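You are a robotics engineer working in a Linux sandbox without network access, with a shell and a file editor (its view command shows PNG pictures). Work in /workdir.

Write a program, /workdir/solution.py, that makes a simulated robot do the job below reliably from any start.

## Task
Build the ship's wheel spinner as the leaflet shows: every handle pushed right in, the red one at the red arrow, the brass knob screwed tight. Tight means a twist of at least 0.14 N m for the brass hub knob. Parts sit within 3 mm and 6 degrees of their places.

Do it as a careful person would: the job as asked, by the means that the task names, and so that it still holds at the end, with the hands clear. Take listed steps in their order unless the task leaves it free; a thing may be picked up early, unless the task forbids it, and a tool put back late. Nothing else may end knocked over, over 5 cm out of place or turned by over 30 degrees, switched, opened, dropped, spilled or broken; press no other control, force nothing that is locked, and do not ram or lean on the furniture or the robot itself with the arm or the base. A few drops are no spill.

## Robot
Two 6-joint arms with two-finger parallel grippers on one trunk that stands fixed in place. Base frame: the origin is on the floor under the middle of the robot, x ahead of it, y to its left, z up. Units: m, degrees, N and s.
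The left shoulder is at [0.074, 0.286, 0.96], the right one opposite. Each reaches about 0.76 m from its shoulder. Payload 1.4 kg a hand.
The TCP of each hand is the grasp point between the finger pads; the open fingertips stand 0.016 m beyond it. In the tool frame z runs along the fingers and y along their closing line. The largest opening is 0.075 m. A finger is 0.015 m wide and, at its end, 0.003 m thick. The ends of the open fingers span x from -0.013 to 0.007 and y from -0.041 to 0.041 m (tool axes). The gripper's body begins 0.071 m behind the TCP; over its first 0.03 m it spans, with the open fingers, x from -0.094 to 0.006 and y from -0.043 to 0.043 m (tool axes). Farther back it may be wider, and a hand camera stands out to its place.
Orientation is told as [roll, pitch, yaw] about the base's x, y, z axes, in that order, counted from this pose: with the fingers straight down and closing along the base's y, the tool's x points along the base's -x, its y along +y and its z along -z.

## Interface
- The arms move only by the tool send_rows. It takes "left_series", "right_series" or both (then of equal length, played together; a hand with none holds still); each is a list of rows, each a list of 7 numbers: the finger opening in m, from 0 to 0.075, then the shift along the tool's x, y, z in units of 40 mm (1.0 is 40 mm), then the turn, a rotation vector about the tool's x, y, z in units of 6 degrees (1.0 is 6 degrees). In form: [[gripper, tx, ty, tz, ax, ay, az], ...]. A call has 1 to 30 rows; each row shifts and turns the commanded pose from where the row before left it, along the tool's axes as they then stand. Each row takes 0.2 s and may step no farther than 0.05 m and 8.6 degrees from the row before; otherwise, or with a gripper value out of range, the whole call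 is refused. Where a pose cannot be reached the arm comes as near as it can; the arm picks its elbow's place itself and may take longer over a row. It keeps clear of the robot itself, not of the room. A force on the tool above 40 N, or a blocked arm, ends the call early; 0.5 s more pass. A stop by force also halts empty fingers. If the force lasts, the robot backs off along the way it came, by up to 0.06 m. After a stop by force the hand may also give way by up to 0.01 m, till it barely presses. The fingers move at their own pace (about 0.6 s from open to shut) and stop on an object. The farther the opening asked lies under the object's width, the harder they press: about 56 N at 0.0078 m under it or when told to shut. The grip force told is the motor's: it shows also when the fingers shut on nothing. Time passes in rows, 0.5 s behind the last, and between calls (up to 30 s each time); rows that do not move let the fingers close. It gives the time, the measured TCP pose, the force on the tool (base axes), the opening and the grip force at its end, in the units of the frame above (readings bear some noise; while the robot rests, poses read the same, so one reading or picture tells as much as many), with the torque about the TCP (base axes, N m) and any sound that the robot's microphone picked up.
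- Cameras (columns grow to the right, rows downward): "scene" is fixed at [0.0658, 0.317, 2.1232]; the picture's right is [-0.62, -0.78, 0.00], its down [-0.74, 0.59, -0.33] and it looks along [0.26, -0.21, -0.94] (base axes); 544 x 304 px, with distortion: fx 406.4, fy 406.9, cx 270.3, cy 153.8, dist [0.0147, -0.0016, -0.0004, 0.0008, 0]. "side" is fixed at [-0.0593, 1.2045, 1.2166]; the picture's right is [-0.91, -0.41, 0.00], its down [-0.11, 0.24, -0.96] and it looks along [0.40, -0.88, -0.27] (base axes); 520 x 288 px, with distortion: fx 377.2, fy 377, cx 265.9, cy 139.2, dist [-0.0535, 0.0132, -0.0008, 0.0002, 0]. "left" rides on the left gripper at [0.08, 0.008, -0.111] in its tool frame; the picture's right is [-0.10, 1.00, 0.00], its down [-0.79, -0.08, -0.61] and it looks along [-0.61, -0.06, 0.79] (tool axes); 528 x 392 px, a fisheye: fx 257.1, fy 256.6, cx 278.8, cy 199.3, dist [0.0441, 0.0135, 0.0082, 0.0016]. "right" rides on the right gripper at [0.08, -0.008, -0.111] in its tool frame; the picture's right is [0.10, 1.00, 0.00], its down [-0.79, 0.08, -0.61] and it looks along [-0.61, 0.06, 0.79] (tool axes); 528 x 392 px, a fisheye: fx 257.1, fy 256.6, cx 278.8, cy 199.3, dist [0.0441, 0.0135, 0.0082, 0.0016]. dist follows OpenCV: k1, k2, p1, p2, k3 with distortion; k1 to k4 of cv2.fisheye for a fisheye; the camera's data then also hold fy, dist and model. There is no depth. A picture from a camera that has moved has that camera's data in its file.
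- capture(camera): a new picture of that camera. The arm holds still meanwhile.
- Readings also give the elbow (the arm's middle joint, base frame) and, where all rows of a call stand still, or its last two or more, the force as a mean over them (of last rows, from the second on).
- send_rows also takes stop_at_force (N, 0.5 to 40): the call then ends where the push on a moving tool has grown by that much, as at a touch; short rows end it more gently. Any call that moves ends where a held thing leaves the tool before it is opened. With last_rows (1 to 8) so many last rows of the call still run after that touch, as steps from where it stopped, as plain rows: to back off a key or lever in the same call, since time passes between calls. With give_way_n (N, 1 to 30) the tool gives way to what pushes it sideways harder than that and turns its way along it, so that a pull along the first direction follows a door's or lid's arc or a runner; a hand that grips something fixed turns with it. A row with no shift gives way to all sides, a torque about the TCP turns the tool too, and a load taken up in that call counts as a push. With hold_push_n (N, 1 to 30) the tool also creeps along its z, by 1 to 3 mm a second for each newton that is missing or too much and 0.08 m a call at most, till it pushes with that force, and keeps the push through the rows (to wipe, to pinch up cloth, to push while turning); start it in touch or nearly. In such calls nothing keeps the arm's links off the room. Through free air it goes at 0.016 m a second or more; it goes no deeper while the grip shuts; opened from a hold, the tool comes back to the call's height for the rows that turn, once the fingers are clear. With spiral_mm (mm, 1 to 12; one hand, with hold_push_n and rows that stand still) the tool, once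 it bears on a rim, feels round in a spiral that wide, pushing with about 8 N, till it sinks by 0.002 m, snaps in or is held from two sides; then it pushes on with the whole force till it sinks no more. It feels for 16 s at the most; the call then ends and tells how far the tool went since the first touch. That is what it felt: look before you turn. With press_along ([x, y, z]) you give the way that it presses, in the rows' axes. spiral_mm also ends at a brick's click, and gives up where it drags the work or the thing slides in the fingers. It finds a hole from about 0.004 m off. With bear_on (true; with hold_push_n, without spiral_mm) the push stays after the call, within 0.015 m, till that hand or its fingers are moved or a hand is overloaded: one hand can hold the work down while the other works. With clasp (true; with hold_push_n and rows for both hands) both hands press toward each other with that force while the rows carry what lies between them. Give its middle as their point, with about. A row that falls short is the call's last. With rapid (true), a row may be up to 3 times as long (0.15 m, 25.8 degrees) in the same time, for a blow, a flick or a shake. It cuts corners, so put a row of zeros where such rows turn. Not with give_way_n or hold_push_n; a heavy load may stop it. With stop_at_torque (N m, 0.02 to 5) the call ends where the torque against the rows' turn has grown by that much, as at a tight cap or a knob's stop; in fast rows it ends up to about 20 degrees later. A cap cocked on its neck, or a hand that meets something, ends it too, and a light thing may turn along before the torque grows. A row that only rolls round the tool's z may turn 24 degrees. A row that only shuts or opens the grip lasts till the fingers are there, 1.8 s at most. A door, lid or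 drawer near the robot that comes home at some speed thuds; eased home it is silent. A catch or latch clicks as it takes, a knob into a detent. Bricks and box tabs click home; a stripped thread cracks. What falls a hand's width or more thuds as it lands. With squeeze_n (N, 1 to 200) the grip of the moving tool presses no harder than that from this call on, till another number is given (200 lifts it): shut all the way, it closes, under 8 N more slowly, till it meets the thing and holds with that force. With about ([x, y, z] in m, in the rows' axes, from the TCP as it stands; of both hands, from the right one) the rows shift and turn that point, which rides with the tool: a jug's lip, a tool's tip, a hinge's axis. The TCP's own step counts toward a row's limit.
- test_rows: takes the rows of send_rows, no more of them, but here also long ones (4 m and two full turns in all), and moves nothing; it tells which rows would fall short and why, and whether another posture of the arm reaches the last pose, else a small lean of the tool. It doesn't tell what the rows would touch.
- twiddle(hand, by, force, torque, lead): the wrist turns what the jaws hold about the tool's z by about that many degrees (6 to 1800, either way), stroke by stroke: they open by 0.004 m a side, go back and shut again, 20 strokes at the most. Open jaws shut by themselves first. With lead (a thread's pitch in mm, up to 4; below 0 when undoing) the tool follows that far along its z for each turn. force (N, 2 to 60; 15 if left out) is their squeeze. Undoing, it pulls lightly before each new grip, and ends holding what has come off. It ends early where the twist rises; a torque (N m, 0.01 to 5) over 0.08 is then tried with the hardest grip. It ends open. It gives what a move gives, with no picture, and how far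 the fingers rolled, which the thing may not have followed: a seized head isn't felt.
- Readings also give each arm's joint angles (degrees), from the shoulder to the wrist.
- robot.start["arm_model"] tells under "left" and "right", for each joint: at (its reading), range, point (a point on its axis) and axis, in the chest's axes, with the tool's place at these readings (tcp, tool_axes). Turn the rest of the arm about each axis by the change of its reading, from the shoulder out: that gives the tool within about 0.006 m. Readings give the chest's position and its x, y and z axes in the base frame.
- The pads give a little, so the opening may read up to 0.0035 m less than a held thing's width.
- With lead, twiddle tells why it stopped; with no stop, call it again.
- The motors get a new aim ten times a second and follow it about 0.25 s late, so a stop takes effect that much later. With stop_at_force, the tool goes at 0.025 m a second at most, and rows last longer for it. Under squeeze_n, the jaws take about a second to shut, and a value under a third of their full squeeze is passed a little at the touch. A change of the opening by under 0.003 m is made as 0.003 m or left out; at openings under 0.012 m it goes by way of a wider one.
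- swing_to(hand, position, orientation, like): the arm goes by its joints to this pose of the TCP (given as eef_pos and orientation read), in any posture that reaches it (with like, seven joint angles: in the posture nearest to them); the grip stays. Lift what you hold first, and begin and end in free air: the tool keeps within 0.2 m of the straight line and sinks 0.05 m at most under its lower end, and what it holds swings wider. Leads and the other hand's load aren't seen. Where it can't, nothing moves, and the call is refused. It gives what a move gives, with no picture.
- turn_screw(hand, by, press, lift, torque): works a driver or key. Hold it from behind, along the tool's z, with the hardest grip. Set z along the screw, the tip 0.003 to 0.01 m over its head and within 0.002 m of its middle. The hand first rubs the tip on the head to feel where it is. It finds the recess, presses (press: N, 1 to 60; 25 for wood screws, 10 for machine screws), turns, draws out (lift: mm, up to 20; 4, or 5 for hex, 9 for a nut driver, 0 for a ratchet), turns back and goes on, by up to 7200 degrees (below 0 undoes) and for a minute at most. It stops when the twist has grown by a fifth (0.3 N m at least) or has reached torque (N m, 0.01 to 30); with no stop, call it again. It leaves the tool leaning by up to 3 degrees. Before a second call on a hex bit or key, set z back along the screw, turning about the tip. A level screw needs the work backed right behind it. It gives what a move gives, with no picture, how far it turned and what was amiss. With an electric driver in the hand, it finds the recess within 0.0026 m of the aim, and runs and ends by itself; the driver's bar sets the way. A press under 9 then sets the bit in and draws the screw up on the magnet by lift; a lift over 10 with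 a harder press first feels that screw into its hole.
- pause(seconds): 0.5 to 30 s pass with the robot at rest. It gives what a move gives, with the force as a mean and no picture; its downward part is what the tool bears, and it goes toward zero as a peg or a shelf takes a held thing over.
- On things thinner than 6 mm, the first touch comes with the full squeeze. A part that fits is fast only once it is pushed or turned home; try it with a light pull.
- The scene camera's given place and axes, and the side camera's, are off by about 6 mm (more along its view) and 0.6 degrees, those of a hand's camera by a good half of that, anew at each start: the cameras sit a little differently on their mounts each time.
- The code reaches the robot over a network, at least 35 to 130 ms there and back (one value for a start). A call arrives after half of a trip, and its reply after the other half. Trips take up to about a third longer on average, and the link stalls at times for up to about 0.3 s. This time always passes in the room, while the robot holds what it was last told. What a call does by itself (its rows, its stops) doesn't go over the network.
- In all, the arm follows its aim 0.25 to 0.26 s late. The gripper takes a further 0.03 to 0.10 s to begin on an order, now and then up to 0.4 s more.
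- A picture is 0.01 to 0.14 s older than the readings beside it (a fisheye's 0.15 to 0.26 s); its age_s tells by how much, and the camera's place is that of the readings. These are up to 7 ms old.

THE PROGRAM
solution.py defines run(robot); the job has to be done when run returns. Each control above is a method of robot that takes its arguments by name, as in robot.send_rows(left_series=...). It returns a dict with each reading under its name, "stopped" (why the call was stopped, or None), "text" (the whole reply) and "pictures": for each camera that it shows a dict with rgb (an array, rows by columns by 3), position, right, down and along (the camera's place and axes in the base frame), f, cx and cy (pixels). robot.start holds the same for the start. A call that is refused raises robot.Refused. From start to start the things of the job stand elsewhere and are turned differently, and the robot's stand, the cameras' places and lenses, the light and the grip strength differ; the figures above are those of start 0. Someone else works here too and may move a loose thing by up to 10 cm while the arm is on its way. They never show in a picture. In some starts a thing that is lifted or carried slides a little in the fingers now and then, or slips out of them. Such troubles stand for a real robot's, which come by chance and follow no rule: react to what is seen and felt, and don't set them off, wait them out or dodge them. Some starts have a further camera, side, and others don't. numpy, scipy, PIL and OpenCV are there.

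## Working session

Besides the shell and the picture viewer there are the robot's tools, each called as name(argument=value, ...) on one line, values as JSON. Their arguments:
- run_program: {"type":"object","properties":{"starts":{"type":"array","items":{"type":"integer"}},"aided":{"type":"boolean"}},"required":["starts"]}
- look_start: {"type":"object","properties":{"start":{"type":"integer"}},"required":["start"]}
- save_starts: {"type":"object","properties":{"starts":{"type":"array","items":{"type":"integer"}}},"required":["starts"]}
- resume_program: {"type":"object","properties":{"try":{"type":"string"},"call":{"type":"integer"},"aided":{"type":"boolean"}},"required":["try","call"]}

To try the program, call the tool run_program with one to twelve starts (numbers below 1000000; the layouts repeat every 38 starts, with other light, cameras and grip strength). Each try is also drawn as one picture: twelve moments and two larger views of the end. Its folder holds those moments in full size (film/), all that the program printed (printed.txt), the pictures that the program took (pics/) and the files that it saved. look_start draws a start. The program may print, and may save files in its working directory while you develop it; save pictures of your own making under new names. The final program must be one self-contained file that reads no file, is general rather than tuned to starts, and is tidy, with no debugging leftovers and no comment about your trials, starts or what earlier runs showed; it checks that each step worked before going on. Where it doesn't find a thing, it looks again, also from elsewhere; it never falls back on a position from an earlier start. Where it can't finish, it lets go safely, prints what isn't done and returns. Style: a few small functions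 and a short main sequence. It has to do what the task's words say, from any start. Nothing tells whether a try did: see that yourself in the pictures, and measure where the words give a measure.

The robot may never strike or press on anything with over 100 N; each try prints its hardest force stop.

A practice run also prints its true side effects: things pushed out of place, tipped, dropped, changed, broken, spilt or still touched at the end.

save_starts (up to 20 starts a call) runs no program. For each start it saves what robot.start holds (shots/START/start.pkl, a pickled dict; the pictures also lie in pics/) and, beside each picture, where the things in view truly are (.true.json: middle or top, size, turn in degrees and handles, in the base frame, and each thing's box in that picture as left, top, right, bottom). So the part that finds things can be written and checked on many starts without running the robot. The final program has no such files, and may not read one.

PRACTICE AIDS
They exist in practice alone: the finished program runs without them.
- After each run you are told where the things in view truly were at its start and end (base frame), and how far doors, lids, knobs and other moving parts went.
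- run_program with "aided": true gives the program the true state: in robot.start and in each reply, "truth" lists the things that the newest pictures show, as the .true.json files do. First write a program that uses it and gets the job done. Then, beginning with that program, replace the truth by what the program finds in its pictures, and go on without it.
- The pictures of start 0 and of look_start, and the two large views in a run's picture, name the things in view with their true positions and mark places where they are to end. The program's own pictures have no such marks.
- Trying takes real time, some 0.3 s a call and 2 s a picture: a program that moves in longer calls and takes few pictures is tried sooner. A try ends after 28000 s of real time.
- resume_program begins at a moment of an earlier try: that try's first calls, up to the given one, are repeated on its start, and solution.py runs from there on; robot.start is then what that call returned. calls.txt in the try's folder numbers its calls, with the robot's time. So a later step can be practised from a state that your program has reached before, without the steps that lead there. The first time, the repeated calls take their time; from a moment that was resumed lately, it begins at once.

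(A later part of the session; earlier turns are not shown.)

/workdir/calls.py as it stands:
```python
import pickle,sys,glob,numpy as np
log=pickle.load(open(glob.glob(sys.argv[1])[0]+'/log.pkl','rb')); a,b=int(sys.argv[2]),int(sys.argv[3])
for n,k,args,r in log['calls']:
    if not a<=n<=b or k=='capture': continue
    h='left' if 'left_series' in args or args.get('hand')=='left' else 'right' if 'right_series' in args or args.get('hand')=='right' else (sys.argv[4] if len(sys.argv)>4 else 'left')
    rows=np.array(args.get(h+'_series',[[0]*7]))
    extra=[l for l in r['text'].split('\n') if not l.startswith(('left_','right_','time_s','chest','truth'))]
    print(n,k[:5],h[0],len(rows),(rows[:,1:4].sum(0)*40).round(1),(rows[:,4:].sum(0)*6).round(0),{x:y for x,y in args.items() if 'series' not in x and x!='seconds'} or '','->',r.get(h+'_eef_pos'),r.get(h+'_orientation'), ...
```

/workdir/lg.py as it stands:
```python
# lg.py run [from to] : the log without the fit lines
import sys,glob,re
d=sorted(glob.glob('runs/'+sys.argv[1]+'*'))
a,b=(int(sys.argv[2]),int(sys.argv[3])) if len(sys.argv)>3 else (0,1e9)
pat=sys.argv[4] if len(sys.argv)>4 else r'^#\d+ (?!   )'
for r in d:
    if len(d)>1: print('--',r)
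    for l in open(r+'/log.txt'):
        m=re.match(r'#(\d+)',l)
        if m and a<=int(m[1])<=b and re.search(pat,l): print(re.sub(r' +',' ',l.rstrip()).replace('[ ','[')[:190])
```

run_program(starts=[38,41,44,46,48,53,60,63,64,71,72,73], aided=true)

```text
start 38: the program ran to its end; ended at 623 s after 385 calls; force stops 4, the hardest at 40 N; side effects: wheel rim is still touched; picture: runs/027_start38/film.png
truly, at the start (base frame, m): numbered spinner base middle [0.515, 0.097, 0.797], turned -84.0 degrees; ship wheel middle [0.475, 0.397, 0.78], turned -86.0 degrees; wheel handle middle [0.432, -0.152, 0.788], turned 172.0 degrees; wheel handle middle [0.432, -0.277, 0.788], turned 172.0 degrees; wheel handle middle [0.49, -0.152, 0.788], turned 172.0 degrees; red wheel handle middle [0.49, -0.277, 0.788], turned 172.0 degrees; wheel handle middle [0.548, -0.152, 0.788], turned 172.0 degrees; wheel handle middle [0.548, -0.277, 0.788], turned 172.0 degrees; brass hub knob middle [0.625, -0.181, 0.781], turned -116.0 degrees; side plate middle [0.48, -0.64, 0.77], turned -90.0 degrees; handle board middle [0.512, -0.215, 0.773], turned -90.0 degrees
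truly, at the end (base frame, m): numbered spinner base middle [0.533, 0.115, 0.797], turned -83.0 degrees; ship wheel middle [0.533, 0.115, 0.812], turned 157.0 degrees; wheel handle middle [0.432, -0.152, 0.788], turned 180.0 degrees; wheel handle middle [0.432, -0.277, 0.788], turned 180.0 degrees; wheel handle middle [0.453, 0.054, 0.808], turned 107.0 degrees; red wheel handle middle [0.44, 0.154, 0.807], turned 48.0 degrees; wheel handle middle [0.548, -0.152, 0.788], turned -180.0 degrees; wheel handle middle [0.548, -0.277, 0.788], turned 180.0 degrees; brass hub knob middle [0.533, 0.115, 0.836], turned -17.0 degrees; spinner leaflet middle [0.77, 0.08, 0.893], turned -90.0 degrees; handle board middle [0.512, -0.215, 0.773], turned -90.0 degrees; wheel board middle [0.499, 0.446, 0.771], turned -89.0 degrees; striped menu card middle [0.744, 0.456, 0.802], turned -55.0 degrees; wrapped lifebuoy biscuit middle [0.903, 0.356, 0.831], turned -54.0 degrees; wrapped sailboat biscuit middle [0.835, 0.453, 0.795], turned -56.0 degrees; wrapped sailboat biscuit middle [0.836, 0.453, 0.831], turned -54.0 degrees
Not done: the right hand was stopped on its way
Traceback (most recent call last):
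  File "solution.py", line 1478, in run
    try: _run(_P)
         ~~~~^^^^
  File "solution.py", line 1422, in run
    park(hand)
    ~~~~^^^^^^
  File "solution.py", line 776, in park
    hand.travel(rest, CLEAR, 0.02)
    ~~~~~~~~~~~^^^^^^^^^^^^^^^^^^^
  File "solution.py", line 632, in travel
    self.move(above(self.pose, height - self.pose[2, 3]), 0.012)
    ~~~~~~~~~^^^^^^^^^^^^^^^^^^^^^^^^^^^^^^^^^^^^^^^^^^^^^^^^^^^
  File "solution.py", line 624, in move
    raise Failed(f"the {self.name} hand was stopped on its way")
<run_path>.Failed: the right hand was stopped on its way

calls 385 cpu 48 robot time 622.8

start 41: the program ran to its end; ended at 933 s after 671 calls; force stops 0; side effects: none; picture: runs/027_start41/film.png
truly, at the start (base frame, m): numbered spinner base middle [0.371, 0.093, 0.797], turned 130.0 degrees; ship wheel middle [0.37, 0.449, 0.78], turned 156.0 degrees; wheel handle middle [0.332, -0.152, 0.788], turned 172.0 degrees; wheel handle middle [0.332, -0.277, 0.788], turned 172.0 degrees; wheel handle middle [0.39, -0.152, 0.788], turned 172.0 degrees; red wheel handle middle [0.39, -0.277, 0.788], turned 172.0 degrees; wheel handle middle [0.448, -0.152, 0.788], turned 172.0 degrees; wheel handle middle [0.448, -0.277, 0.788], turned 172.0 degrees; brass hub knob middle [0.515, -0.19, 0.781], turned 177.0 degrees; handle board middle [0.412, -0.215, 0.773], turned -90.0 degrees; striped menu card middle [0.627, -0.354, 0.799], turned -121.0 degrees; spinner leaflet middle [0.67, 0.08, 0.893], turned -90.0 degrees; wrapped whale biscuit middle [0.704, -0.385, 0.831], turned -119.0 degrees; wrapped lifebuoy biscuit middle [0.644, -0.487, 0.831], turned -119.0 degrees; wrapped whale biscuit middle [0.704, -0.385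, 0.813], turned -119.0 degrees
truly, at the end (base frame, m): numbered spinner base middle [0.377, 0.115, 0.797], turned 128.0 degrees; ship wheel middle [0.377, 0.115, 0.811], turned -67.0 degrees; wheel handle middle [0.437, 0.197, 0.81], turned -48.0 degrees; wheel handle middle [0.277, 0.126, 0.81], turned 71.0 degrees; wheel handle middle [0.478, 0.104, 0.81], turned -109.0 degrees; red wheel handle middle [0.418, 0.022, 0.81], turned -168.0 degrees; wheel handle middle [0.336, 0.207, 0.81], turned 13.0 degrees; wheel handle middle [0.317, 0.033, 0.81], turned 129.0 degrees; brass hub knob middle [0.377, 0.115, 0.836], turned -84.0 degrees; handle board middle [0.412, -0.215, 0.773], turned -90.0 degrees; wheel board middle [0.412, 0.415, 0.771], turned -90.0 degrees; striped menu card middle [0.627, -0.354, 0.799], turned -121.0 degrees; side plate middle [0.38, -0.64, 0.77], turned -90.0 degrees; striped menu card middle [0.644, 0.456, 0.802], turned -55.0 degrees; wrapped lifebuoy biscuit middle [0.644, -0.487, 0.831], turned -119.0 degrees; wrapped lifebuoy biscuit middle [0.645, -0.486, 0.813], turned -122.0 degrees
calls 671 cpu 85 robot time 932.9

start 44: the program ran to its end; ended at 1197 s after 897 calls; force stops 0; side effects: wheel rim is still touched; picture: runs/027_start44/film.png
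truly, at the start (base frame, m): numbered spinner base middle [0.546, 0.034, 0.797], turned -179.0 degrees; ship wheel middle [0.49, 0.29, 0.78], turned -3.0 degrees; wheel handle middle [0.417, -0.186, 0.788], turned 177.0 degrees; wheel handle middle [0.427, -0.311, 0.788], turned 177.0 degrees; wheel handle middle [0.474, -0.182, 0.788], turned 177.0 degrees; red wheel handle middle [0.485, -0.306, 0.788], turned 177.0 degrees; wheel handle middle [0.532, -0.177, 0.788], turned 177.0 degrees; wheel handle middle [0.543, -0.301, 0.788], turned 177.0 degrees; brass hub knob middle [0.587, -0.191, 0.781], turned 95.0 degrees; side plate middle [0.48, -0.69, 0.77], turned -90.0 degrees; handle board middle [0.502, -0.243, 0.773], turned -85.0 degrees
truly, at the end (base frame, m): numbered spinner base middle [0.324, 0.225, 0.908], turned -159.0 degrees; ship wheel middle [0.327, 0.224, 0.922], turned 62.0 degrees; wheel handle middle [0.229, 0.221, 0.948], turned 141.0 degrees; wheel handle middle [0.428, -0.311, 0.788], turned -175.0 degrees; wheel handle middle [0.275, 0.311, 0.934], turned 144.0 degrees; red wheel handle middle [0.374, 0.313, 0.907], turned 173.0 degrees; wheel handle middle [0.281, 0.136, 0.935], turned 164.0 degrees; wheel handle middle [0.543, -0.301, 0.788], turned -175.0 degrees; brass hub knob middle [0.333, 0.225, 0.945], turned -177.0 degrees; wheel board middle [0.5, 0.382, 0.771], turned -89.0 degrees; handle board middle [0.502, -0.243, 0.773], turned -85.0 degrees; striped menu card middle [0.727, -0.404, 0.799], turned -121.0 degrees
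Not done: the right hand does not reach its aim
calls 897 cpu 124 robot time 1197.3

start 46: the program ran to its end; ended at 1126 s after 857 calls; force stops 0; side effects: none; picture: runs/027_start46/film.png
truly, at the start (base frame, m): numbered spinner base middle [0.415, 0.215, 0.797], turned 93.0 degrees; ship wheel middle [0.453, 0.556, 0.78], turned 61.0 degrees; wheel handle middle [0.357, -0.031, 0.788], turned 173.0 degrees; wheel handle middle [0.359, -0.156, 0.788], turned 173.0 degrees; wheel handle middle [0.415, -0.03, 0.788], turned 173.0 degrees; red wheel handle middle [0.417, -0.155, 0.788], turned 173.0 degrees; wheel handle middle [0.473, -0.029, 0.788], turned 173.0 degrees; wheel handle middle [0.475, -0.154, 0.788], turned 173.0 degrees; brass hub knob middle [0.525, -0.061, 0.781], turned -89.0 degrees; side plate middle [0.43, -0.49, 0.77], turned -90.0 degrees; handle board middle [0.438, -0.093, 0.773], turned -89.0 degrees
truly, at the end (base frame, m): numbered spinner base middle [0.423, 0.237, 0.797], turned 83.0 degrees; ship wheel middle [0.424, 0.237, 0.811], turned -66.0 degrees; wheel handle middle [0.482, 0.32, 0.81], turned -46.0 degrees; wheel handle middle [0.323, 0.248, 0.81], turned -81.0 degrees; wheel handle middle [0.524, 0.228, 0.81], turned -107.0 degrees; red wheel handle middle [0.465, 0.145, 0.81], turned -168.0 degrees; wheel handle middle [0.381, 0.329, 0.81], turned 14.0 degrees; wheel handle middle [0.366, 0.154, 0.81], turned 134.0 degrees; brass hub knob middle [0.423, 0.237, 0.836], turned 0.0 degrees; side plate middle [0.43, -0.49, 0.77], turned -90.0 degrees; handle board middle [0.437, -0.093, 0.773], turned -89.0 degrees; wheel board middle [0.453, 0.556, 0.771], turned -89.0 degrees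; wrapped lifebuoy biscuit middle [0.694, -0.337, 0.831], turned -119.0 degrees; striped menu card middle [0.677, -0.204, 0.799], turned -121.0 degrees; wrapped lifebuoy biscuit middle [0.695, -0.336, 0.813], turned -122.0 degrees; wrapped sailboat biscuit middle [0.695, -0.337, 0.795], turned -123.0 degrees
calls 857 cpu 116 robot time 1125.8

start 48: the program ran to its end; ended at 1037 s after 747 calls; force stops 0; side effects: none; picture: runs/027_start48/film.png
truly, at the start (base frame, m): numbered spinner base middle [0.538, 0.197, 0.797], turned -92.0 degrees; ship wheel middle [0.494, 0.567, 0.78], turned 3.0 degrees; wheel handle middle [0.422, -0.048, 0.788], turned 170.0 degrees; wheel handle middle [0.417, -0.173, 0.788], turned 170.0 degrees; wheel handle middle [0.479, -0.05, 0.788], turned 170.0 degrees; red wheel handle middle [0.475, -0.175, 0.788], turned 170.0 degrees; wheel handle middle [0.537, -0.052, 0.788], turned 170.0 degrees; wheel handle middle [0.533, -0.177, 0.788], turned 170.0 degrees; brass hub knob middle [0.588, -0.087, 0.781], turned -92.0 degrees; handle board middle [0.499, -0.114, 0.773], turned -92.0 degrees
truly, at the end (base frame, m): numbered spinner base middle [0.539, 0.204, 0.797], turned -101.0 degrees; ship wheel middle [0.54, 0.204, 0.811], turned -71.0 degrees; wheel handle middle [0.606, 0.28, 0.81], turned -53.0 degrees; wheel handle middle [0.44, 0.222, 0.81], turned 68.0 degrees; wheel handle middle [0.639, 0.184, 0.81], turned -114.0 degrees; red wheel handle middle [0.573, 0.107, 0.81], turned -173.0 degrees; wheel handle middle [0.507, 0.299, 0.81], turned -150.0 degrees; wheel handle middle [0.473, 0.127, 0.81], turned 127.0 degrees; brass hub knob middle [0.539, 0.204, 0.836], turned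 -74.0 degrees; handle board middle [0.498, -0.114, 0.773], turned -92.0 degrees; wheel board middle [0.499, 0.512, 0.771], turned -93.0 degrees; side plate middle [0.48, -0.54, 0.77], turned -90.0 degrees; striped menu card middle [0.727, -0.254, 0.799], turned -121.0 degrees
calls 747 cpu 100 robot time 1037.0

start 53: the program ran to its end; ended at 1058 s after 697 calls; force stops 0; side effects: none; picture: runs/027_start53/film.png
truly, at the start (base frame, m): numbered spinner base middle [0.513, 0.004, 0.797], turned -81.0 degrees; ship wheel middle [0.433, 0.298, 0.78], turned 25.0 degrees; wheel handle middle [0.418, -0.245, 0.788], turned 172.0 degrees; wheel handle middle [0.417, -0.37, 0.788], turned 172.0 degrees; wheel handle middle [0.476, -0.245, 0.788], turned 172.0 degrees; red wheel handle middle [0.475, -0.37, 0.788], turned 172.0 degrees; wheel handle middle [0.534, -0.245, 0.788], turned 172.0 degrees; wheel handle middle [0.533, -0.37, 0.788], turned 172.0 degrees; brass hub knob middle [0.586, -0.279, 0.781], turned -90.0 degrees; handle board middle [0.498, -0.308, 0.773], turned -90.0 degrees; striped menu card middle [0.727, -0.404, 0.799], turned -121.0 degrees
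truly, at the end (base frame, m): numbered spinner base middle [0.539, 0.028, 0.797], turned -80.0 degrees; ship wheel middle [0.539, 0.028, 0.811], turned -84.0 degrees; wheel handle middle [0.621, 0.087, 0.81], turned -65.0 degrees; wheel handle middle [0.447, 0.071, 0.81], turned 51.0 degrees; wheel handle middle [0.631, -0.014, 0.81], turned -128.0 degrees; red wheel handle middle [0.548, -0.073, 0.81], turned 16.0 degrees; wheel handle middle [0.529, 0.129, 0.81], turned -163.0 degrees; wheel handle middle [0.457, -0.031, 0.81], turned 72.0 degrees; brass hub knob middle [0.539, 0.028, 0.836], turned -2.0 degrees; handle board middle [0.497, -0.308, 0.773], turned -90.0 degrees; wheel board middle [0.5, 0.362, 0.771], turned -92.0 degrees; striped menu card middle [0.727, -0.404, 0.799], turned -121.0 degrees
calls 697 cpu 86 robot time 1057.9

start 60: the program ran to its end; ended at 957 s after 633 calls; force stops 0; side effects: none; picture: runs/027_start60/film.png
truly, at the start (base frame, m): numbered spinner base middle [0.405, 0.017, 0.797], turned 172.0 degrees; ship wheel middle [0.392, 0.268, 0.78], turned 180.0 degrees; wheel handle middle [0.329, -0.224, 0.788], turned 173.0 degrees; wheel handle middle [0.331, -0.349, 0.788], turned 173.0 degrees; wheel handle middle [0.387, -0.223, 0.788], turned 173.0 degrees; red wheel handle middle [0.389, -0.348, 0.788], turned 173.0 degrees; wheel handle middle [0.445, -0.222, 0.788], turned 173.0 degrees; wheel handle middle [0.447, -0.347, 0.788], turned 173.0 degrees; brass hub knob middle [0.497, -0.254, 0.781], turned -89.0 degrees; handle board middle [0.41, -0.286, 0.773], turned -89.0 degrees; spinner leaflet middle [0.67, 0.03, 0.893], turned -90.0 degrees; striped menu card middle [0.627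, -0.404, 0.799], turned -121.0 degrees; wheel board middle [0.402, 0.364, 0.771], turned -92.0 degrees
truly, at the end (base frame, m): numbered spinner base middle [0.418, 0.032, 0.797], turned 159.0 degrees; ship wheel middle [0.418, 0.032, 0.811], turned -76.0 degrees; wheel handle middle [0.491, 0.102, 0.81], turned -59.0 degrees; wheel handle middle [0.321, 0.06, 0.81], turned 62.0 degrees; wheel handle middle [0.515, 0.004, 0.81], turned -117.0 degrees; red wheel handle middle [0.441, -0.067, 0.81], turned 180.0 degrees; wheel handle middle [0.393, 0.13, 0.81], turned 3.0 degrees; wheel handle middle [0.344, -0.037, 0.81], turned 121.0 degrees; brass hub knob middle [0.418, 0.032, 0.836], turned 2.0 degrees; handle board middle [0.409, -0.286, 0.773], turned -89.0 degrees; wheel board middle [0.404, 0.362, 0.771], turned -92.0 degrees; striped menu card middle [0.627, -0.404, 0.799], turned -121.0 degrees; striped menu card middle [0.644, 0.406, 0.802], turned -55.0 degrees; wrapped lifebuoy biscuit middle [0.644, -0.537, 0.831], turned -119.0 degrees; wrapped whale biscuit middle [0.669, 0.501, 0.831], turned -53.0 degrees; wrapped whale biscuit middle [0.704, -0.435, 0.831], turned -119.0 degrees
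calls 633 cpu 74 robot time 957.4

start 63: the program ran to its end; ended at 1018 s after 657 calls; force stops 0; side effects: none; picture: runs/027_start63/film.png
truly, at the start (base frame, m): numbered spinner base middle [0.399, 0.057, 0.797], turned 178.0 degrees; ship wheel middle [0.366, 0.318, 0.78], turned -165.0 degrees; wheel handle middle [0.339, -0.243, 0.788], turned 172.0 degrees; wheel handle middle [0.339, -0.368, 0.788], turned 172.0 degrees; wheel handle middle [0.397, -0.242, 0.788], turned 172.0 degrees; red wheel handle middle [0.397, -0.367, 0.788], turned 172.0 degrees; wheel handle middle [0.455, -0.242, 0.788], turned 172.0 degrees; wheel handle middle [0.455, -0.367, 0.788], turned 172.0 degrees; brass hub knob middle [0.517, -0.277, 0.781], turned 150.0 degrees; handle board middle [0.419, -0.305, 0.773], turned -90.0 degrees; spinner leaflet middle [0.67, 0.03, 0.893], turned -90.0 degrees; wheel board middle [0.392, 0.357, 0.771], turned -89.0 degrees; striped menu card middle [0.627, -0.404, 0.799], turned -121.0 degrees
truly, at the end (base frame, m): numbered spinner base middle [0.407, 0.069, 0.797], turned 167.0 degrees; ship wheel middle [0.407, 0.069, 0.811], turned -73.0 degrees; wheel handle middle [0.475, 0.144, 0.81], turned -54.0 degrees; wheel handle middle [0.308, 0.092, 0.81], turned 64.0 degrees; wheel handle middle [0.506, 0.047, 0.81], turned -114.0 degrees; red wheel handle middle [0.436, -0.027, 0.81], turned -175.0 degrees; wheel handle middle [0.377, 0.166, 0.81], turned 6.0 degrees; wheel handle middle [0.338, -0.005, 0.81], turned 124.0 degrees; brass hub knob middle [0.407, 0.069, 0.836], turned 153.0 degrees; wheel board middle [0.391, 0.357, 0.771], turned -89.0 degrees; handle board middle [0.418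, -0.306, 0.773], turned -90.0 degrees; striped menu card middle [0.627, -0.404, 0.799], turned -121.0 degrees; striped menu card middle [0.644, 0.406, 0.802], turned -55.0 degrees; wrapped whale biscuit middle [0.669, 0.501, 0.831], turned -53.0 degrees; wrapped lifebuoy biscuit middle [0.644, -0.537, 0.831], turned -119.0 degrees; wrapped lifebuoy biscuit middle [0.666, 0.5, 0.813], turned -55.0 degrees
calls 657 cpu 80 robot time 1018.2

start 64: the program ran to its end; ended at 1004 s after 707 calls; force stops 0; side effects: none; picture: runs/027_start64/film.png
truly, at the start (base frame, m): numbered spinner base middle [0.396, 0.038, 0.797], turned -91.0 degrees; ship wheel middle [0.36, 0.334, 0.78], turned -22.0 degrees; wheel handle middle [0.329, -0.224, 0.788], turned 167.0 degrees; wheel handle middle [0.318, -0.348, 0.788], turned 167.0 degrees; wheel handle middle [0.387, -0.229, 0.788], turned 167.0 degrees; red wheel handle middle [0.375, -0.353, 0.788], turned 167.0 degrees; wheel handle middle [0.445, -0.234, 0.788], turned 167.0 degrees; wheel handle middle [0.433, -0.359, 0.788], turned 167.0 degrees; brass hub knob middle [0.484, -0.264, 0.781], turned -78.0 degrees; handle board middle [0.403, -0.294, 0.773], turned -95.0 degrees; striped menu card middle [0.627, -0.404, 0.799], turned -121.0 degrees; wheel board middle [0.398, 0.339, 0.771], turned -90.0 degrees; spinner leaflet middle [0.67, 0.03, 0.893], turned -90.0 degrees
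truly, at the end (base frame, m): numbered spinner base middle [0.403, 0.048, 0.797], turned -100.0 degrees; ship wheel middle [0.403, 0.049, 0.811], turned -75.0 degrees; wheel handle middle [0.475, 0.12, 0.81], turned 145.0 degrees; wheel handle middle [0.305, 0.074, 0.81], turned 60.0 degrees; wheel handle middle [0.5, 0.023, 0.81], turned -116.0 degrees; red wheel handle middle [0.429, -0.049, 0.81], turned -176.0 degrees; wheel handle middle [0.376, 0.146, 0.81], turned 5.0 degrees; wheel handle middle [0.331, -0.022, 0.81], turned 0.0 degrees; brass hub knob middle [0.403, 0.048, 0.836], turned 16.0 degrees; wheel board middle [0.398, 0.339, 0.771], turned -90.0 degrees; handle board middle [0.403, -0.294, 0.773], turned -95.0 degrees; striped menu card middle [0.627, -0.404, 0.799], turned -121.0 degrees; striped menu card middle [0.644, 0.406, 0.802], turned -55.0 degrees; wrapped lifebuoy biscuit middle [0.644, -0.537, 0.831], turned -119.0 degrees; wrapped whale biscuit middle [0.669, 0.501, 0.831], turned -53.0 degrees; wrapped lifebuoy biscuit middle [0.666, 0.5, 0.813], turned -55.0 degrees
calls 707 cpu 93 robot time 1003.7

start 71: the program ran to its end; ended at 1192 s after 874 calls; force stops 0; side effects: none; picture: runs/027_start71/film.png
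truly, at the start (base frame, m): numbered spinner base middle [0.507, 0.186, 0.797], turned 79.0 degrees; ship wheel middle [0.465, 0.521, 0.78], turned -90.0 degrees; wheel handle middle [0.426, -0.059, 0.788], turned 174.0 degrees; wheel handle middle [0.431, -0.184, 0.788], turned 174.0 degrees; wheel handle middle [0.484, -0.056, 0.788], turned 174.0 degrees; red wheel handle middle [0.489, -0.181, 0.788], turned 174.0 degrees; wheel handle middle [0.542, -0.054, 0.788], turned 174.0 degrees; wheel handle middle [0.547, -0.179, 0.788], turned 174.0 degrees; brass hub knob middle [0.595, -0.085, 0.781], turned -88.0 degrees; handle board middle [0.508, -0.119, 0.773], turned -88.0 degrees
truly, at the end (base frame, m): numbered spinner base middle [0.514, 0.192, 0.797], turned 74.0 degrees; ship wheel middle [0.514, 0.192, 0.811], turned -75.0 degrees; wheel handle middle [0.586, 0.263, 0.81], turned -57.0 degrees; wheel handle middle [0.417, 0.218, 0.81], turned -93.0 degrees; wheel handle middle [0.612, 0.165, 0.81], turned -117.0 degrees; red wheel handle middle [0.54, 0.093, 0.81], turned -178.0 degrees; wheel handle middle [0.488, 0.289, 0.81], turned 0.0 degrees; wheel handle middle [0.442, 0.121, 0.81], turned -32.0 degrees; brass hub knob middle [0.514, 0.192, 0.836], turned 1.0 degrees; handle board middle [0.509, -0.119, 0.773], turned -88.0 degrees; wheel board middle [0.5, 0.516, 0.771], turned -85.0 degrees; side plate middle [0.48, -0.54, 0.77], turned -90.0 degrees; striped menu card middle [0.727, -0.254, 0.799], turned -121.0 degrees
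calls 874 cpu 115 robot time 1191.7

start 72: the program ran to its end; ended at 963 s after 703 calls; force stops 0; side effects: none; picture: runs/027_start72/film.png
truly, at the start (base frame, m): numbered spinner base middle [0.519, 0.057, 0.797], turned -99.0 degrees; ship wheel middle [0.444, 0.421, 0.78], turned -63.0 degrees; wheel handle middle [0.417, -0.179, 0.788], turned 178.0 degrees; wheel handle middle [0.431, -0.304, 0.788], turned 178.0 degrees; wheel handle middle [0.475, -0.173, 0.788], turned 178.0 degrees; red wheel handle middle [0.489, -0.298, 0.788], turned 178.0 degrees; wheel handle middle [0.533, -0.167, 0.788], turned 178.0 degrees; wheel handle middle [0.546, -0.291, 0.788], turned 178.0 degrees; brass hub knob middle [0.588, -0.194, 0.781], turned -84.0 degrees; side plate middle [0.48, -0.64, 0.77], turned -90.0 degrees; handle board middle [0.504, -0.234, 0.773], turned -84.0 degrees
truly, at the end (base frame, m): numbered spinner base middle [0.526, 0.063, 0.797], turned -99.0 degrees; ship wheel middle [0.526, 0.063, 0.811], turned -82.0 degrees; wheel handle middle [0.606, 0.126, 0.81], turned -63.0 degrees; wheel handle middle [0.433, 0.102, 0.81], turned 54.0 degrees; wheel handle middle [0.62, 0.025, 0.81], turned -123.0 degrees; red wheel handle middle [0.54, -0.037, 0.81], turned 175.0 degrees; wheel handle middle [0.513, 0.163, 0.81], turned -4.0 degrees; wheel handle middle [0.446, 0.001, 0.81], turned 115.0 degrees; brass hub knob middle [0.526, 0.063, 0.836], turned 15.0 degrees; wheel board middle [0.487, 0.394, 0.771], turned -91.0 degrees; handle board middle [0.503, -0.234, 0.773], turned -84.0 degrees; side plate middle [0.48, -0.64, 0.77], turned -90.0 degrees; striped menu card middle [0.727, -0.354, 0.799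], turned -121.0 degrees
calls 703 cpu 94 robot time 962.9

start 73: the program ran to its end; ended at 1038 s after 706 calls; force stops 0; side effects: none; picture: runs/027_start73/film.png
truly, at the start (base frame, m): numbered spinner base middle [0.518, 0.183, 0.797], turned -96.0 degrees; ship wheel middle [0.494, 0.539, 0.78], turned 60.0 degrees; wheel handle middle [0.427, -0.062, 0.788], turned 172.0 degrees; wheel handle middle [0.427, -0.187, 0.788], turned 172.0 degrees; wheel handle middle [0.485, -0.062, 0.788], turned 172.0 degrees; red wheel handle middle [0.485, -0.187, 0.788], turned 172.0 degrees; wheel handle middle [0.543, -0.062, 0.788], turned 172.0 degrees; wheel handle middle [0.543, -0.187, 0.788], turned 172.0 degrees; brass hub knob middle [0.595, -0.096, 0.781], turned -90.0 degrees; side plate middle [0.48, -0.54, 0.77], turned -90.0 degrees; handle board middle [0.507, -0.126, 0.773], turned -90.0 degrees
truly, at the end (base frame, m): numbered spinner base middle [0.525, 0.186, 0.797], turned -106.0 degrees; ship wheel middle [0.525, 0.187, 0.811], turned 44.0 degrees; wheel handle middle [0.427, 0.214, 0.81], turned -93.0 degrees; wheel handle middle [0.427, -0.188, 0.788], turned 180.0 degrees; wheel handle middle [0.5, 0.285, 0.81], turned -154.0 degrees; red wheel handle middle [0.597, 0.257, 0.81], turned -57.0 degrees; wheel handle middle [0.543, -0.063, 0.788], turned 180.0 degrees; wheel handle middle [0.542, -0.188, 0.788], turned 0.0 degrees; brass hub knob middle [0.525, 0.186, 0.836], turned -1.0 degrees; handle board middle [0.506, -0.126, 0.773], turned -90.0 degrees; side plate middle [0.48, -0.54, 0.77], turned -90.0 degrees; wheel board middle [0.494, 0.539, 0.771], turned -90.0 degrees; striped menu card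 middle [0.727, -0.254, 0.799], turned -121.0 degrees
Not done: the right hand missed its grip
calls 706 cpu 78 robot time 1038.2
```

```bash
cd /workdir; python3 lg.py 027 0 9999 'FAILED|stopped|REFUSED|stray|lay back' | grep -v "torque" | cut -c1-170; for s in runs/027*; do echo $s $(grep pushed $s/log.txt | awk '{printf "%s:%s/%s ", $3,$4,$5}') '|' $(grep ' depth ' $s/log.txt | awk '{printf "%s ", $4}'); done
```

```text
-- runs/027_start38
#378 send_rows stopped: stopped in row 1 (right hand): the force on the tool passed its limit at 40 N (the readings are from after the stop); the commanded pose is now th
#379 send_rows stopped: stopped in row 2 (right hand): the force on the tool passed its limit at 40 N (the readings are from after the stop); the commanded pose is now th
#379 FAILED fit_handle the right hand was stopped on its way
#382 send_rows stopped: stopped in row 2 (right hand): the force on the tool passed its limit at 40 N (the readings are from after the stop); the commanded pose is now th
#385 send_rows stopped: stopped in row 2 (right hand): the force on the tool passed its limit at 40 N (the readings are from after the stop); the commanded pose is now th
-- runs/027_start41
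-- runs/027_start44
#887 FAILED fit_handle the right hand does not reach its aim
-- runs/027_start46
#172 FAILED fit_knob the knob does not go onto the stud
#194 send_rows stopped: stopped in row 6 (left hand): the held thing left the tool; the commanded pose is now the measured one
#194 FAILED fit_knob a part slipped out of the fingers
#329 FAILED fit_knob the knob does not go onto the stud
-- runs/027_start48
-- runs/027_start53
#535 FAILED fit_handle the right hand missed its grip
-- runs/027_start60
-- runs/027_start63
-- runs/027_start64
#173 FAILED fit_knob the knob does not go onto the stud
-- runs/027_start71
#203 FAILED fit_knob the knob does not go onto the stud
#652 FAILED fit_handle the right hand missed its grip
#802 FAILED fit_handle the right hand missed its grip
-- runs/027_start72
-- runs/027_start73
#386 FAILED fit_handle the right hand missed its grip
#576 FAILED fit_handle the right hand missed its grip
#606 FAILED fit_handle the right hand missed its grip
#637 FAILED fit_handle the right hand missed its grip
#666 FAILED fit_handle the right hand missed its grip
#700 FAILED fit_handle the right hand missed its grip
runs/027_start38 8:12.2/-0.5 10:15.5/-1.2 8:14.2/-0.7 10:13.3/-4.7 12:13.5/-11.1 | 15.0
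runs/027_start41 8:15.7/-2.0 8:16.2/-0.5 8:16.0/-0.9 8:15.6/-0.7 8:0.8/-2.4 8:15.4/-1.5 8:16.4/-2.6 | 15.9 16.2 16.2 16.0 15.9 16.0
runs/027_start44 8:-0.9/-5.0 8:15.2/-0.0 8:0.1/-1.4 8:10.5/-2.5 10:12.7/-5.2 12:13.4/-6.9 8:0.9/-1.1 8:-1.6/-0.2 8:14.4/1.5 10:13.8/-2.1 12:13.7/-3.6 8:0.7/-1.8 8:14.2/-2.8 10:13.8/-8.0 12:13.8/-8.5 | 15.3 15.6 14.8
runs/027_start46 8:15.4/-0.4 8:17.4/-1.3 8:15.9/0.6 8:16.3/-0.5 8:15.5/-0.7 8:15.5/-0.7 | 15.7 16.0 15.7 16.0 15.7 15.7
runs/027_start48 8:16.5/-1.7 8:16.3/0.8 8:16.9/-1.8 8:1.0/-3.7 8:15.3/-5.1 8:1.9/-2.0 8:0.2/-7.1 8:2.0/0.9 8:17.2/0.4 8:15.6/-0.2 | 15.6 15.6 15.7 16.0 15.7 15.4
runs/027_start53 8:15.2/-0.7 8:10.2/-1.7 10:13.8/-4.2 12:14.5/-7.1 8:15.2/-0.3 8:15.6/-2.0 8:10.1/-1.2 10:12.9/-3.6 12:14.2/-6.6 8:15.1/-0.2 | 15.3 15.4 15.3 15.5 14.8 15.2
runs/027_start60 8:15.0/-0.6 8:15.0/0.4 8:15.0/-1.5 8:15.0/0.2 8:15.4/-0.4 8:15.1/-0.1 | 15.8 16.0 15.8 15.8 15.7 15.5
runs/027_start63 8:15.4/-1.5 8:15.5/1.0 8:15.5/-1.0 8:14.7/-1.5 8:15.8/-1.3 8:1.0/-1.0 8:14.8/-1.3 | 15.6 16.2 16.1 16.3 16.1 15.9
runs/027_start64 8:0.1/-1.1 8:14.9/-1.1 8:15.2/0.2 8:15.4/-1.8 8:16.2/-1.2 8:15.6/0.0 8:15.0/-1.7 | 15.8 16.1 15.8 16.0 15.9 15.9
runs/027_start71 8:16.0/-0.9 8:16.2/-1.0 8:15.8/-0.4 8:15.2/-1.5 8:16.5/-1.2 8:14.6/0.2 | 15.8 15.8 15.6 15.5 15.4 15.5
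runs/027_start72 8:15.4/0.2 8:15.4/-0.3 8:15.2/-1.1 8:0.7/-1.4 8:0.9/-2.5 8:15.2/-2.4 8:-1.2/-5.8 8:0.5/-2.1 8:14.9/-2.1 8:15.8/-1.2 | 15.5 15.7 15.5 15.6 15.4 15.5
runs/027_start73 8:15.9/-1.5 8:16.1/-0.8 8:15.8/-1.0 | 15.7 15.5 15.7
```

```bash
cd /workdir && python3 lg.py 027_start38 352 400 '^#\d+ +(tip|pushed|take|FAILED|spinner|send)' | cut -c1-150; python3 calls.py runs/027_start38 370 386 right 30; python3 lg.py 027_start44 850 900 '^#\d+ +(tip|pushed|take|FAILED|spinner|send)' | cut -c1-150;  python3 calls.py runs/027_start44 876 897 right 30; python3 lg.py 027 0 9999 'take 0.0(0|1[0-3]|2[4-9])'
```

```text
#353 take 0.0164 0.0007
#359 spinner [1. 0.] [0. -0.1 46. ] tilt [-0.3 -0.2] yaw -127.4 <numb 523 106 797 y-84 t0> <ship 523 106 811 y157 t1>
#359 tip [-39. -24.3 12.8] <depths -39.3/13 15.8/-2>
#362 spinner [0.99 0.12] [0. -0.1 46. ] tilt [-0.3 -0.2] yaw -127.4 <numb 523 106 797 y-84 t0> <ship 523 107 811 y157 t1>
#362 tip [-14.9 -3.9 -0.7] <depths -14.0/0 15.8/-2>
#365 spinner [0.97 0.07] [0. -0.1 46. ] tilt [-0.3 -0.2] yaw -127.4 <numb 523 106 797 y-84 t0> <ship 523 107 811 y157 t1>
#365 tip [-12.4 -1.3 1.8] <depths -12.2/2 15.8/-2>
#368 spinner [0.97 0.14] [0. -0.1 46. ] tilt [-0.3 -0.2] yaw -127.4 <numb 523 106 797 y-84 t0> <ship 523 107 811 y157 t1>
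#368 tip [-4. -0. 3.1] <depths -2.4/3 15.8/-2>
#371 spinner [0.95 0.26] [0. -0.1 46. ] tilt [-0.3 -0.2] yaw -127.4 <numb 523 107 797 y-84 t0> <ship 523 107 811 y156 t1>
#371 tip [14.2 0. -0.7] <depths 16.2/2 15.8/-2>
#371 pushed 8 14.2 -0.7
#374 spinner [0.93 0.24] [0. -0.1 46. ] tilt [-0.3 -0.2] yaw -127.4 <numb 532 114 797 y-83 t0> <ship 532 114 811 y157 t1>
#374 tip [13.3 -0.4 -4.7] <depths 15.6/2 15.2/-2>
#374 pushed 10 13.3 -4.7
#377 spinner [0.93 0.28] [0. -0.1 46. ] tilt [-0.3 -0.2] yaw -127.4 <numb 533 115 797 y-83 t0> <ship 533 115 812 y157 t2>
#377 tip [13.5 -0.3 -11.1] <depths 16.4/-4 16.2/-5>
#377 pushed 12 13.5 -11.1
#378 send_rows stopped: stopped in row 1 (right hand): the force on the tool passed its limit at 40 N (the readings are from after the stop); the comm
#379 send_rows stopped: stopped in row 2 (right hand): the force on the tool passed its limit at 40 N (the readings are from after the stop); the comm
#379 FAILED fit_handle the right hand was stopped on its way
#382 send_rows stopped: stopped in row 2 (right hand): the force on the tool passed its limit at 40 N (the readings are from after the stop); the comm
#385 send_rows stopped: stopped in row 2 (right hand): the force on the tool passed its limit at 40 N (the readings are from after the stop); the comm
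370 pause r 1 [0 0 0] [0 0 0]  -> [0.4347, 0.0531, 0.8267] [1.3, -18.2, 32.4] [-10.2, -9.0, 1.7] [0.04, -0.15, -0.07] 0.0164 
372 send_ r 12 [-0.  0.  0.] [ 0. -0.  0.] {'hold_push_n': 10, 'press_along': [-0.9636428761362278, 0.0026709339251974958, 0.2671802264088166]} -> [0.4464, 0.0604, 0.8258] [1.1, -13.6, 32.7] [-15.0, -12.1, 0.9] [0.17, -0.26, 0.0] 0.0164 right joints allow a turn abou
373 pause r 1 [0 0 0] [0 0 0]  -> [0.4465, 0.0605, 0.8259] [1.1, -13.6, 32.7] [-13.3, -9.5, 0.6] [-0.06, -0.05, 0.0] 0.0164 
375 send_ r 12 [-0.  0. -0.] [ 0. -0. -0.] {'hold_push_n': 12, 'press_along': [-0.9819227208322397, 0.005759303788630426, 0.18919461074058758]} -> [0.4638, 0.0753, 0.843] [2.1, -17.5, 32.5] [-8.3, -4.5, 16.9] [-0.07, -0.23, -0.01] 0.0164 right hand out of reach, appro
376 pause r 1 [0 0 0] [0 0 0]  -> [0.456, 0.0679, 0.8232] [1.5, -14.0, 32.7] [-15.7, -12.4, -2.9] [-0.2, 0.2, -0.01] 0.0164 
378 send_ r 3 [-0. -0. -0.] [-0.  0. -0.]  -> [0.4504, 0.0604, 0.8149] [0.9, -11.5, 32.8] [-22.8, -18.8, -4.2] [-0.13, -0.02, -0.01] 0.0301 right joints allow a turn abou
379 send_ r 4 [ -9.    0.7 -44.1] [-0. -0.  0.]  -> [0.4505, 0.0614, 0.8128] [1.1, -11.7, 32.7] [-3.7, -3.2, 0.1] [0.04, -0.06, -0.02] 0.0385 right hand out of reach, appro
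380 send_ r 5 [-16.6   1.5 -80. ] [-0.  0.  0.]  -> [0.4479, 0.0584, 0.8171] [1.0, -11.0, 32.7] [-2.4, -1.8, -1.0] [-0.03, -0.04, 0.04] 0.0385 right hand out of reach, appro
381 send_ r 4 [-18.8   2.5 -75.1] [-0. -1. -0.]  -> [0.4443, 0.0558, 0.8232] [0.9, -10.2, 32.8] [-21.3, -19.9, -5.1] [0.0, -0.06, 0.02] 0.0385 right hand out of reach, appro
382 send_ r 4 [-21.4   2.5 -68.4] [-0. -2.  0.]  -> [0.4407, 0.0522, 0.8215] [0.7, -9.0, 32.8] [5.9, 6.7, -2.9] [-0.06, 0.04, 0.01] 0.0385 right hand out of reach, appro
383 send_ r 4 [-11.4   0.9 -72.1] [-0. -0. -0.]  -> [0.4392, 0.0517, 0.8301] [0.7, -9.0, 32.9] [-15.4, -14.1, -1.8] [0.01, -0.09, 0.0] 0.0385 right hand out of reach, appro
384 send_ r 4 [-11.6   0.4 -63.3] [ 0. -0.  0.]  -> [0.4382, 0.0496, 0.8328] [0.6, -8.6, 32.8] [-10.4, -9.0, -5.6] [0.07, -0.07, 0.0] 0.0385 right hand out of reach, appro
385 send_ r 4 [-12.9   1.5 -60.4] [-0. -0. -0.]  -> [0.4366, 0.0494, 0.8278] [0.5, -8.0, 32.9] [-21.1, -18.7, -4.5] [0.11, -0.09, 0.03] 0.0385 right hand out of reach, appro
#853 spinner [1. 0.2] [-0. -0.1 46. ] tilt [-0. 0.2] yaw -114.7 <numb 562 57 797 y175 t0> <ship 562 57 811 y37 t2>
#853 tip [-3. -0. 1.2] <depths 14.8/2 15.3/0 15.4/-3 -2.0/1>
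#856 spinner [0.98 0.3 ] [-0. -0.1 46. ] tilt [-0. 0.2] yaw -114.7 <numb 562 57 797 y175 t0> <ship 563 58 811 y36 t0>
#856 tip [0.7 1.6 -1.8] <depths 14.4/0 16.4/0 16.0/-1 0.6/2>
#856 pushed 8 0.7 -1.8
#861 spinner [0.86 0.69] [0.1 -0.1 46.2] tilt [0.1 0.3] yaw -117.0 <numb 562 57 797 y175 t0> <ship 563 58 811 y36 t0>
#863 spinner [1. 0.2] [0.1 -0.1 46.2] tilt [0.1 0.3] yaw -117.0 <numb 562 57 797 y175 t0> <ship 563 57 811 y36 t0>
#863 tip [-17.7 -3.2 -0.1] <depths 14.0/-1 15.4/-1 16.0/-1 -17.2/0>
#866 spinner [0.98 0.16] [0.1 -0.1 46.2] tilt [0.1 0.3] yaw -117.0 <numb 562 57 797 y175 t0> <ship 563 57 811 y36 t0>
#866 tip [-14.4 -2.5 4.4] <depths 14.0/-1 15.4/-1 16.0/-1 -13.8/5>
#869 spinner [0.98 0.16] [0.1 -0.1 46.2] tilt [0.1 0.3] yaw -117.0 <numb 562 57 797 y175 t0> <ship 563 57 811 y36 t0>
#869 tip [-14.4 -0.4 2.4] <depths 14.0/-1 15.4/-1 16.0/-1 -14.2/3>
#873 spinner [0.98 0.42] [0.1 -0.1 46.2] tilt [0.1 0.3] yaw -117.0 <numb 562 57 797 y175 t0> <ship 562 57 811 y36 t0>
#873 tip [-4. 0.1 1.1] <depths 15.0/-1 15.4/-1 15.2/-1 -2.9/2>
#876 spinner [0.92 0.73] [0.1 -0.1 46.2] tilt [0.1 0.3] yaw -117.0 <numb 562 57 797 y175 t0> <ship 563 58 811 y36 t0>
#876 tip [14.2 -1.4 -2.8] <depths 14.4/-1 16.3/-1 16.0/-1 15.4/2>
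#876 pushed 8 14.2 -2.8
#879 spinner [0.95 0.45] [0.1 -0.1 46.2] tilt [0.1 0.3] yaw -117.0 <numb 567 63 797 y174 t0> <ship 568 63 811 y37 t1>
#879 tip [13.8 -2.7 -8. ] <depths 14.8/-2 16.3/0 16.2/1 15.4/-1>
#879 pushed 10 13.8 -8.0
#882 spinner [0.93 0.45] [0.1 -0.1 46.2] tilt [0.1 0.3] yaw -117.0 <numb 567 63 797 y174 t0> <ship 568 63 811 y37 t1>
#882 tip [13.8 -2.6 -8.5] <depths 14.8/-2 15.3/0 16.2/1 15.4/-1>
#882 pushed 12 13.8 -8.5
#887 FAILED fit_handle the right hand does not reach its aim
877 send_ r 12 [-0. -0.  0.] [ 0.  0. -0.] {'hold_push_n': 10, 'press_along': [-0.969017122643963, -0.0007324508518386858, 0.24699246858672544]} -> [0.4922, 0.0181, 0.8296] [0.2, -13.6, 37.8] [-8.0, -5.6, 8.8] [0.13, -0.26, 0.03] 0.0165 right hand out of reach, appro
878 pause r 1 [0 0 0] [0 0 0]  -> [0.4882, 0.0154, 0.822] [0.2, -12.0, 37.8] [1.6, -0.4, 1.5] [0.0, 0.06, 0.04] 0.0165 
880 send_ r 12 [-0.  0. -0.] [-0. -0. -0.] {'hold_push_n': 12, 'press_along': [-0.986215806779698, -0.013993410476540982, 0.164871364769947]} -> [0.4882, 0.0154, 0.8219] [0.2, -12.0, 37.8] [1.6, 0.5, 0.8] [-0.02, 0.13, 0.04] 0.0165 right hand out of reach, appro
881 pause r 1 [0 0 0] [0 0 0]  -> [0.4882, 0.0154, 0.8219] [0.2, -12.0, 37.8] [1.3, -0.5, 0.8] [-0.04, 0.12, 0.02] 0.0165 
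883 send_ r 3 [-0.  0.  0.] [-0.  0. -0.]  -> [0.4922, 0.0118, 0.8222] [-1.1, -12.2, 38.3] [-3.2, -5.3, 0.8] [0.01, 0.03, 0.1] 0.0383 right joints allow a turn abou
884 send_ r 4 [ -9.5  -0.8 -44. ] [-0.  0.  0.]  -> [0.4946, 0.0178, 0.8309] [-0.4, -14.0, 38.3] [-0.2, -1.4, -2.0] [-0.17, 0.03, 0.08] 0.0383 right hand out of reach, appro
885 send_ r 4 [ -2.9  -3.6 -36.6] [ 1.  2. -0.]  -> [0.503, 0.0266, 0.8456] [0.0, -17.8, 38.0] [-6.1, -4.1, 0.9] [-0.1, 0.08, 0.04] 0.0383 right hand out of reach, appro
886 send_ r 3 [ 11.   -5.1 -25.6] [ 1.  6. -0.]  -> [0.509, 0.0309, 0.8503] [-0.1, -19.7, 38.1] [-4.4, -5.1, 0.5] [0.01, -0.03, 0.01] 0.0383 right hand out of reach, appro
887 send_ r 3 [ 18.9  -4.8 -23.5] [ 1.  7. -0.]  -> [0.506, 0.0283, 0.8523] [-0.1, -18.8, 38.1] [-2.9, -2.4, 1.0] [0.05, -0.05, 0.01] 0.0383 right hand out of reach, appro
888 send_ r 2 [-12.4  -0.1 -36.5] [ 0. -0. -0.]  -> [0.5028, 0.0262, 0.8561] [-0.1, -18.1, 38.1] [3.9, 3.0, -2.9] [0.05, 0.06, 0.0] 0.0383 right hand out of reach, appro
889 send_ r 2 [-14.5  -0.4 -31.8] [-0. -1.  0.]  -> [0.5017, 0.0248, 0.8692] [0.0, -18.6, 38.0] [1.8, 1.4, -2.5] [-0.03, 0.06, 0.0] 0.0383 right hand out of reach, appro
890 send_ r 2 [-12.2   0.1 -18.7] [ 0. -0. -0.]  -> [0.5032, 0.0255, 0.8706] [-0.1, -19.0, 38.0] [0.6, 0.6, 0.3] [0.02, -0.06, 0.0] 0.0383 right hand out of reach, appro
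891 send_ r 2 [-10.3   0.4 -17.9] [-0.  0. -0.]  -> [0.5023, 0.0255, 0.8713] [-0.1, -18.9, 38.1] [-0.5, -0.9, -1.1] [0.03, -0.1, 0.01] 0.0383 right hand out of reach, appro
892 send_ r 1 [ -6.3  -0.  -18.5] [ 0. -0.  0.]  -> [0.5004, 0.0239, 0.8742] [0.0, -18.5, 38.0] [2.1, 1.2, -1.9] [0.01, 0.01, -0.03] 0.0383 right hand out of reach, appro
893 send_ r 1 [ -7.6   0.1 -15. ] [ 0. -0. -0.]  -> [0.497, 0.0221, 0.8825] [0.0, -18.3, 38.1] [1.3, 0.4, -1.3] [-0.06, 0.07, 0.02] 0.0383 right hand out of reach, appro
894 send_ r 19 [ 240.6 -235.4 -150.3] [ 8.  5. 37.]  -> [0.3226, -0.2988, 0.9516] [2.6, -12.8, -0.8] [4.3, 0.2, 0.1] [-0.01, -0.06, -0.05] 0.0383 right joints allow a turn abou
895 send_ l 4 [-29.3   2.  -57.4] [ 0. -0.  0.]  -> [0.5788, 0.1357, 0.8676] [2.9, -23.1, -26.4] [1.1, 0.6, -13.7] [0.52, -0.32, 0.01] 0.0217 left joints allow a turn about
896 send_ l 2 [-18.6  -3.3  -7.8] [ 1. -4. -1.]  -> [0.5881, 0.1301, 0.8823] [3.0, -26.0, -26.7] [-3.7, 1.5, -10.9] [0.68, -0.24, 0.0] 0.0217 left joints allow a turn about
897 send_ l 17 [ 262.8  104.1 -151.1] [ -7.  18. -24.]  -> [0.3227, 0.2991, 0.9317] [1.1, -10.7, -0.2] [3.4, -0.7, -7.6] [0.67, 0.04, -0.03] 0.0217 left joints allow a turn about
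-- runs/027_start38
-- runs/027_start41
-- runs/027_start44
-- runs/027_start46
-- runs/027_start48
-- runs/027_start53
#533 take 0.0253 0.001
-- runs/027_start60
-- runs/027_start63
-- runs/027_start64
-- runs/027_start71
#650 take 0.0255 0.0004
#800 take 0.0255 0.0012
-- runs/027_start72
-- runs/027_start73
#384 take 0.0254 0.002
#574 take 0.0254 0.0007
#604 take 0.0254 0.0012
#635 take 0.0254 0.0011
#664 take 0.0254 0.0011
#698 take 0.0254 0.0008
```

```bash
cd /workdir && python3 lg.py 027_start73 340 640 '^#\d+ +(handle lean|cradles|take|held|handle board)' | cut -c1-150 | head -40; python3 lg.py 027_start53 520 560 '^#\d+ +(handle lean|cradles|take|held|handle board)'; python3 lg.py 027_start71 630 680 '^#\d+ +(handle lean|cradles|take|held|handle board)'; python3 - <<'EOF'
import pickle
l=pickle.load(open('/workdir/runs/027_start38/log.pkl','rb'))
for c in l['calls']:
    if c[0] in (372,379): print([x for x in c[3]['text'].split('\n') if x.startswith(('right hand','right joints','right_joint'))])
EOF
```

```text
#340 handle board 1.0 [506. -124.7 769.8] tilt [0.2 0.1] yaw 0.7
#340 cradles ['brown', 'brown', 'brown', 'red', 'brown', 'brown']
#346 take 0.0218 0.0014
#360 take 0.0218 0.0012
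#372 take 0.0218 0.0011
#375 handle lean 35
#379 handle board 0.92 [507.6 -125. 768.9] tilt [0.4 -0.3] yaw 0.2
#382 handle board 0.91 [506.8 -124.6 769.1] tilt [-0.1 -0. ] yaw 0.3
#384 take 0.0254 0.002
#395 handle board 1.0 [505.8 -126.7 769.6] tilt [-0.4 0.4] yaw 0.8
#395 cradles ['brown', 'brown', 'brown', 'red', 'brown', 'brown']
#402 take 0.0218 0.0016
#405 handle lean 35
#409 handle board 0.95 [507.8 -124.4 769. ] tilt [0.5 -0.3] yaw 0.4
#412 handle board 0.94 [507. -125. 768.7] tilt [-0.1 -0.1] yaw 0.4
#415 take 0.0166 0.0011
#415 held [-3. 0. 10.7] tilt [-0. -33.1] yaw 180.0
#443 handle board 1.0 [506.8 -126.9 767.8] tilt [0.1 0.2] yaw 0.7
#443 cradles ['brown', 'brown', 'brown', 'none', 'brown', 'brown']
#450 take 0.022 0.0017
#453 handle lean 35
#457 handle board 1.0 [509.1 -125.4 768.3] tilt [0.3 -0.4] yaw 0.5
#460 handle board 0.92 [508.4 -125.1 769.4] tilt [-0. 0.1] yaw 0.4
#462 take 0.0164 0.0012
#462 held [-3.9 0. 10.6] tilt [-0. -33.] yaw -180.0
#501 handle board 1.0 [506.9 -126.8 767.6] tilt [-0. 0.1] yaw 0.7
#501 cradles ['none', 'brown', 'brown', 'none', 'brown', 'brown']
#507 take 0.0218 0.0011
#510 handle lean 35
#514 handle board 1.0 [508.7 -123.3 768.8] tilt [0.3 -0.3] yaw 0.6
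#517 handle board 0.94 [508. -123.2 768.6] tilt [-0. 0.2] yaw 0.7
#519 take 0.0164 0.0018
#519 held [-3.3 -0. 9.8] tilt [-0. -32.9] yaw 180.0
#553 handle board 1.0 [506.6 -127. 767.2] tilt [-0.3 0.2] yaw 0.6
#553 cradles ['none', 'none', 'brown', 'none', 'brown', 'brown']
#559 take 0.0221 0.0024
#562 handle lean 40
#566 handle board 0.99 [509.5 -125.3 769.3] tilt [0.5 -0.4] yaw 0.5
#569 handle board 0.93 [508.6 -126.5 768.6] tilt [-0.1 0. ] yaw 0.3
#574 take 0.0254 0.0007
#521 take 0.0218 0.0017
#524 handle lean 20
#528 handle board 1.0 [500. -305.5 768. ] tilt [0.9 -0.3] yaw 0.8
#531 handle board 1.0 [499.5 -308.7 769. ] tilt [-0. 0.1] yaw 0.7
#533 take 0.0253 0.001
#544 handle board 1.0 [497.2 -311.6 768.8] tilt [-0.8 0.2] yaw 0.8
#544 cradles ['none', 'none', 'brown', 'none', 'brown', 'brown']
#553 take 0.0216 0.002
#556 handle lean 20
#560 handle board 1.0 [500.4 -306.4 768.5] tilt [0.8 -0.3] yaw 0.9
#632 handle board 1.0 [510.9 -118.9 763.6] tilt [-2.6 -1.3] yaw -0.7
#632 cradles ['none', 'none', 'brown', 'none', 'brown', 'brown']
#638 take 0.0217 0.001
#641 handle lean 35
#645 handle board 1.0 [503.1 -112.1 771.8] tilt [-0.5 1.5] yaw -0.6
#648 handle board 0.96 [504.2 -110.5 768.6] tilt [-0.2 -0.1] yaw -0.7
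#650 take 0.0255 0.0004
#661 handle board 0.99 [511.3 -109. 768.8] tilt [0.7 -1.6] yaw -0.7
#661 cradles ['none', 'none', 'brown', 'none', 'brown', 'brown']
#667 take 0.0219 0.0012
#670 handle lean 35
#675 handle board 1.0 [502.8 -111.9 773. ] tilt [-0.5 1.5] yaw -0.6
#679 handle board 0.96 [503.8 -109.7 767.8] tilt [-0.2 0.1] yaw -0.6
['right_joint angles: [42.6, 66.3, 0.0, 36.6, 63.5, 91.2, 9.6]', "right joints allow a turn about the tool's z of: [110.0, -130.0]"]
['right_joint angles: [42.3, 75.5, 0.0, 21.3, 71.5, 90.8, 9.3]', "right hand out of reach, approached as far as the arm can: row 2 (row 2: the arm can't take that pose from this posture; short by 0.009 m and 0.0 degrees)", "right joints allow a turn about the tool's z of: [110.0, -130.0]"]
```

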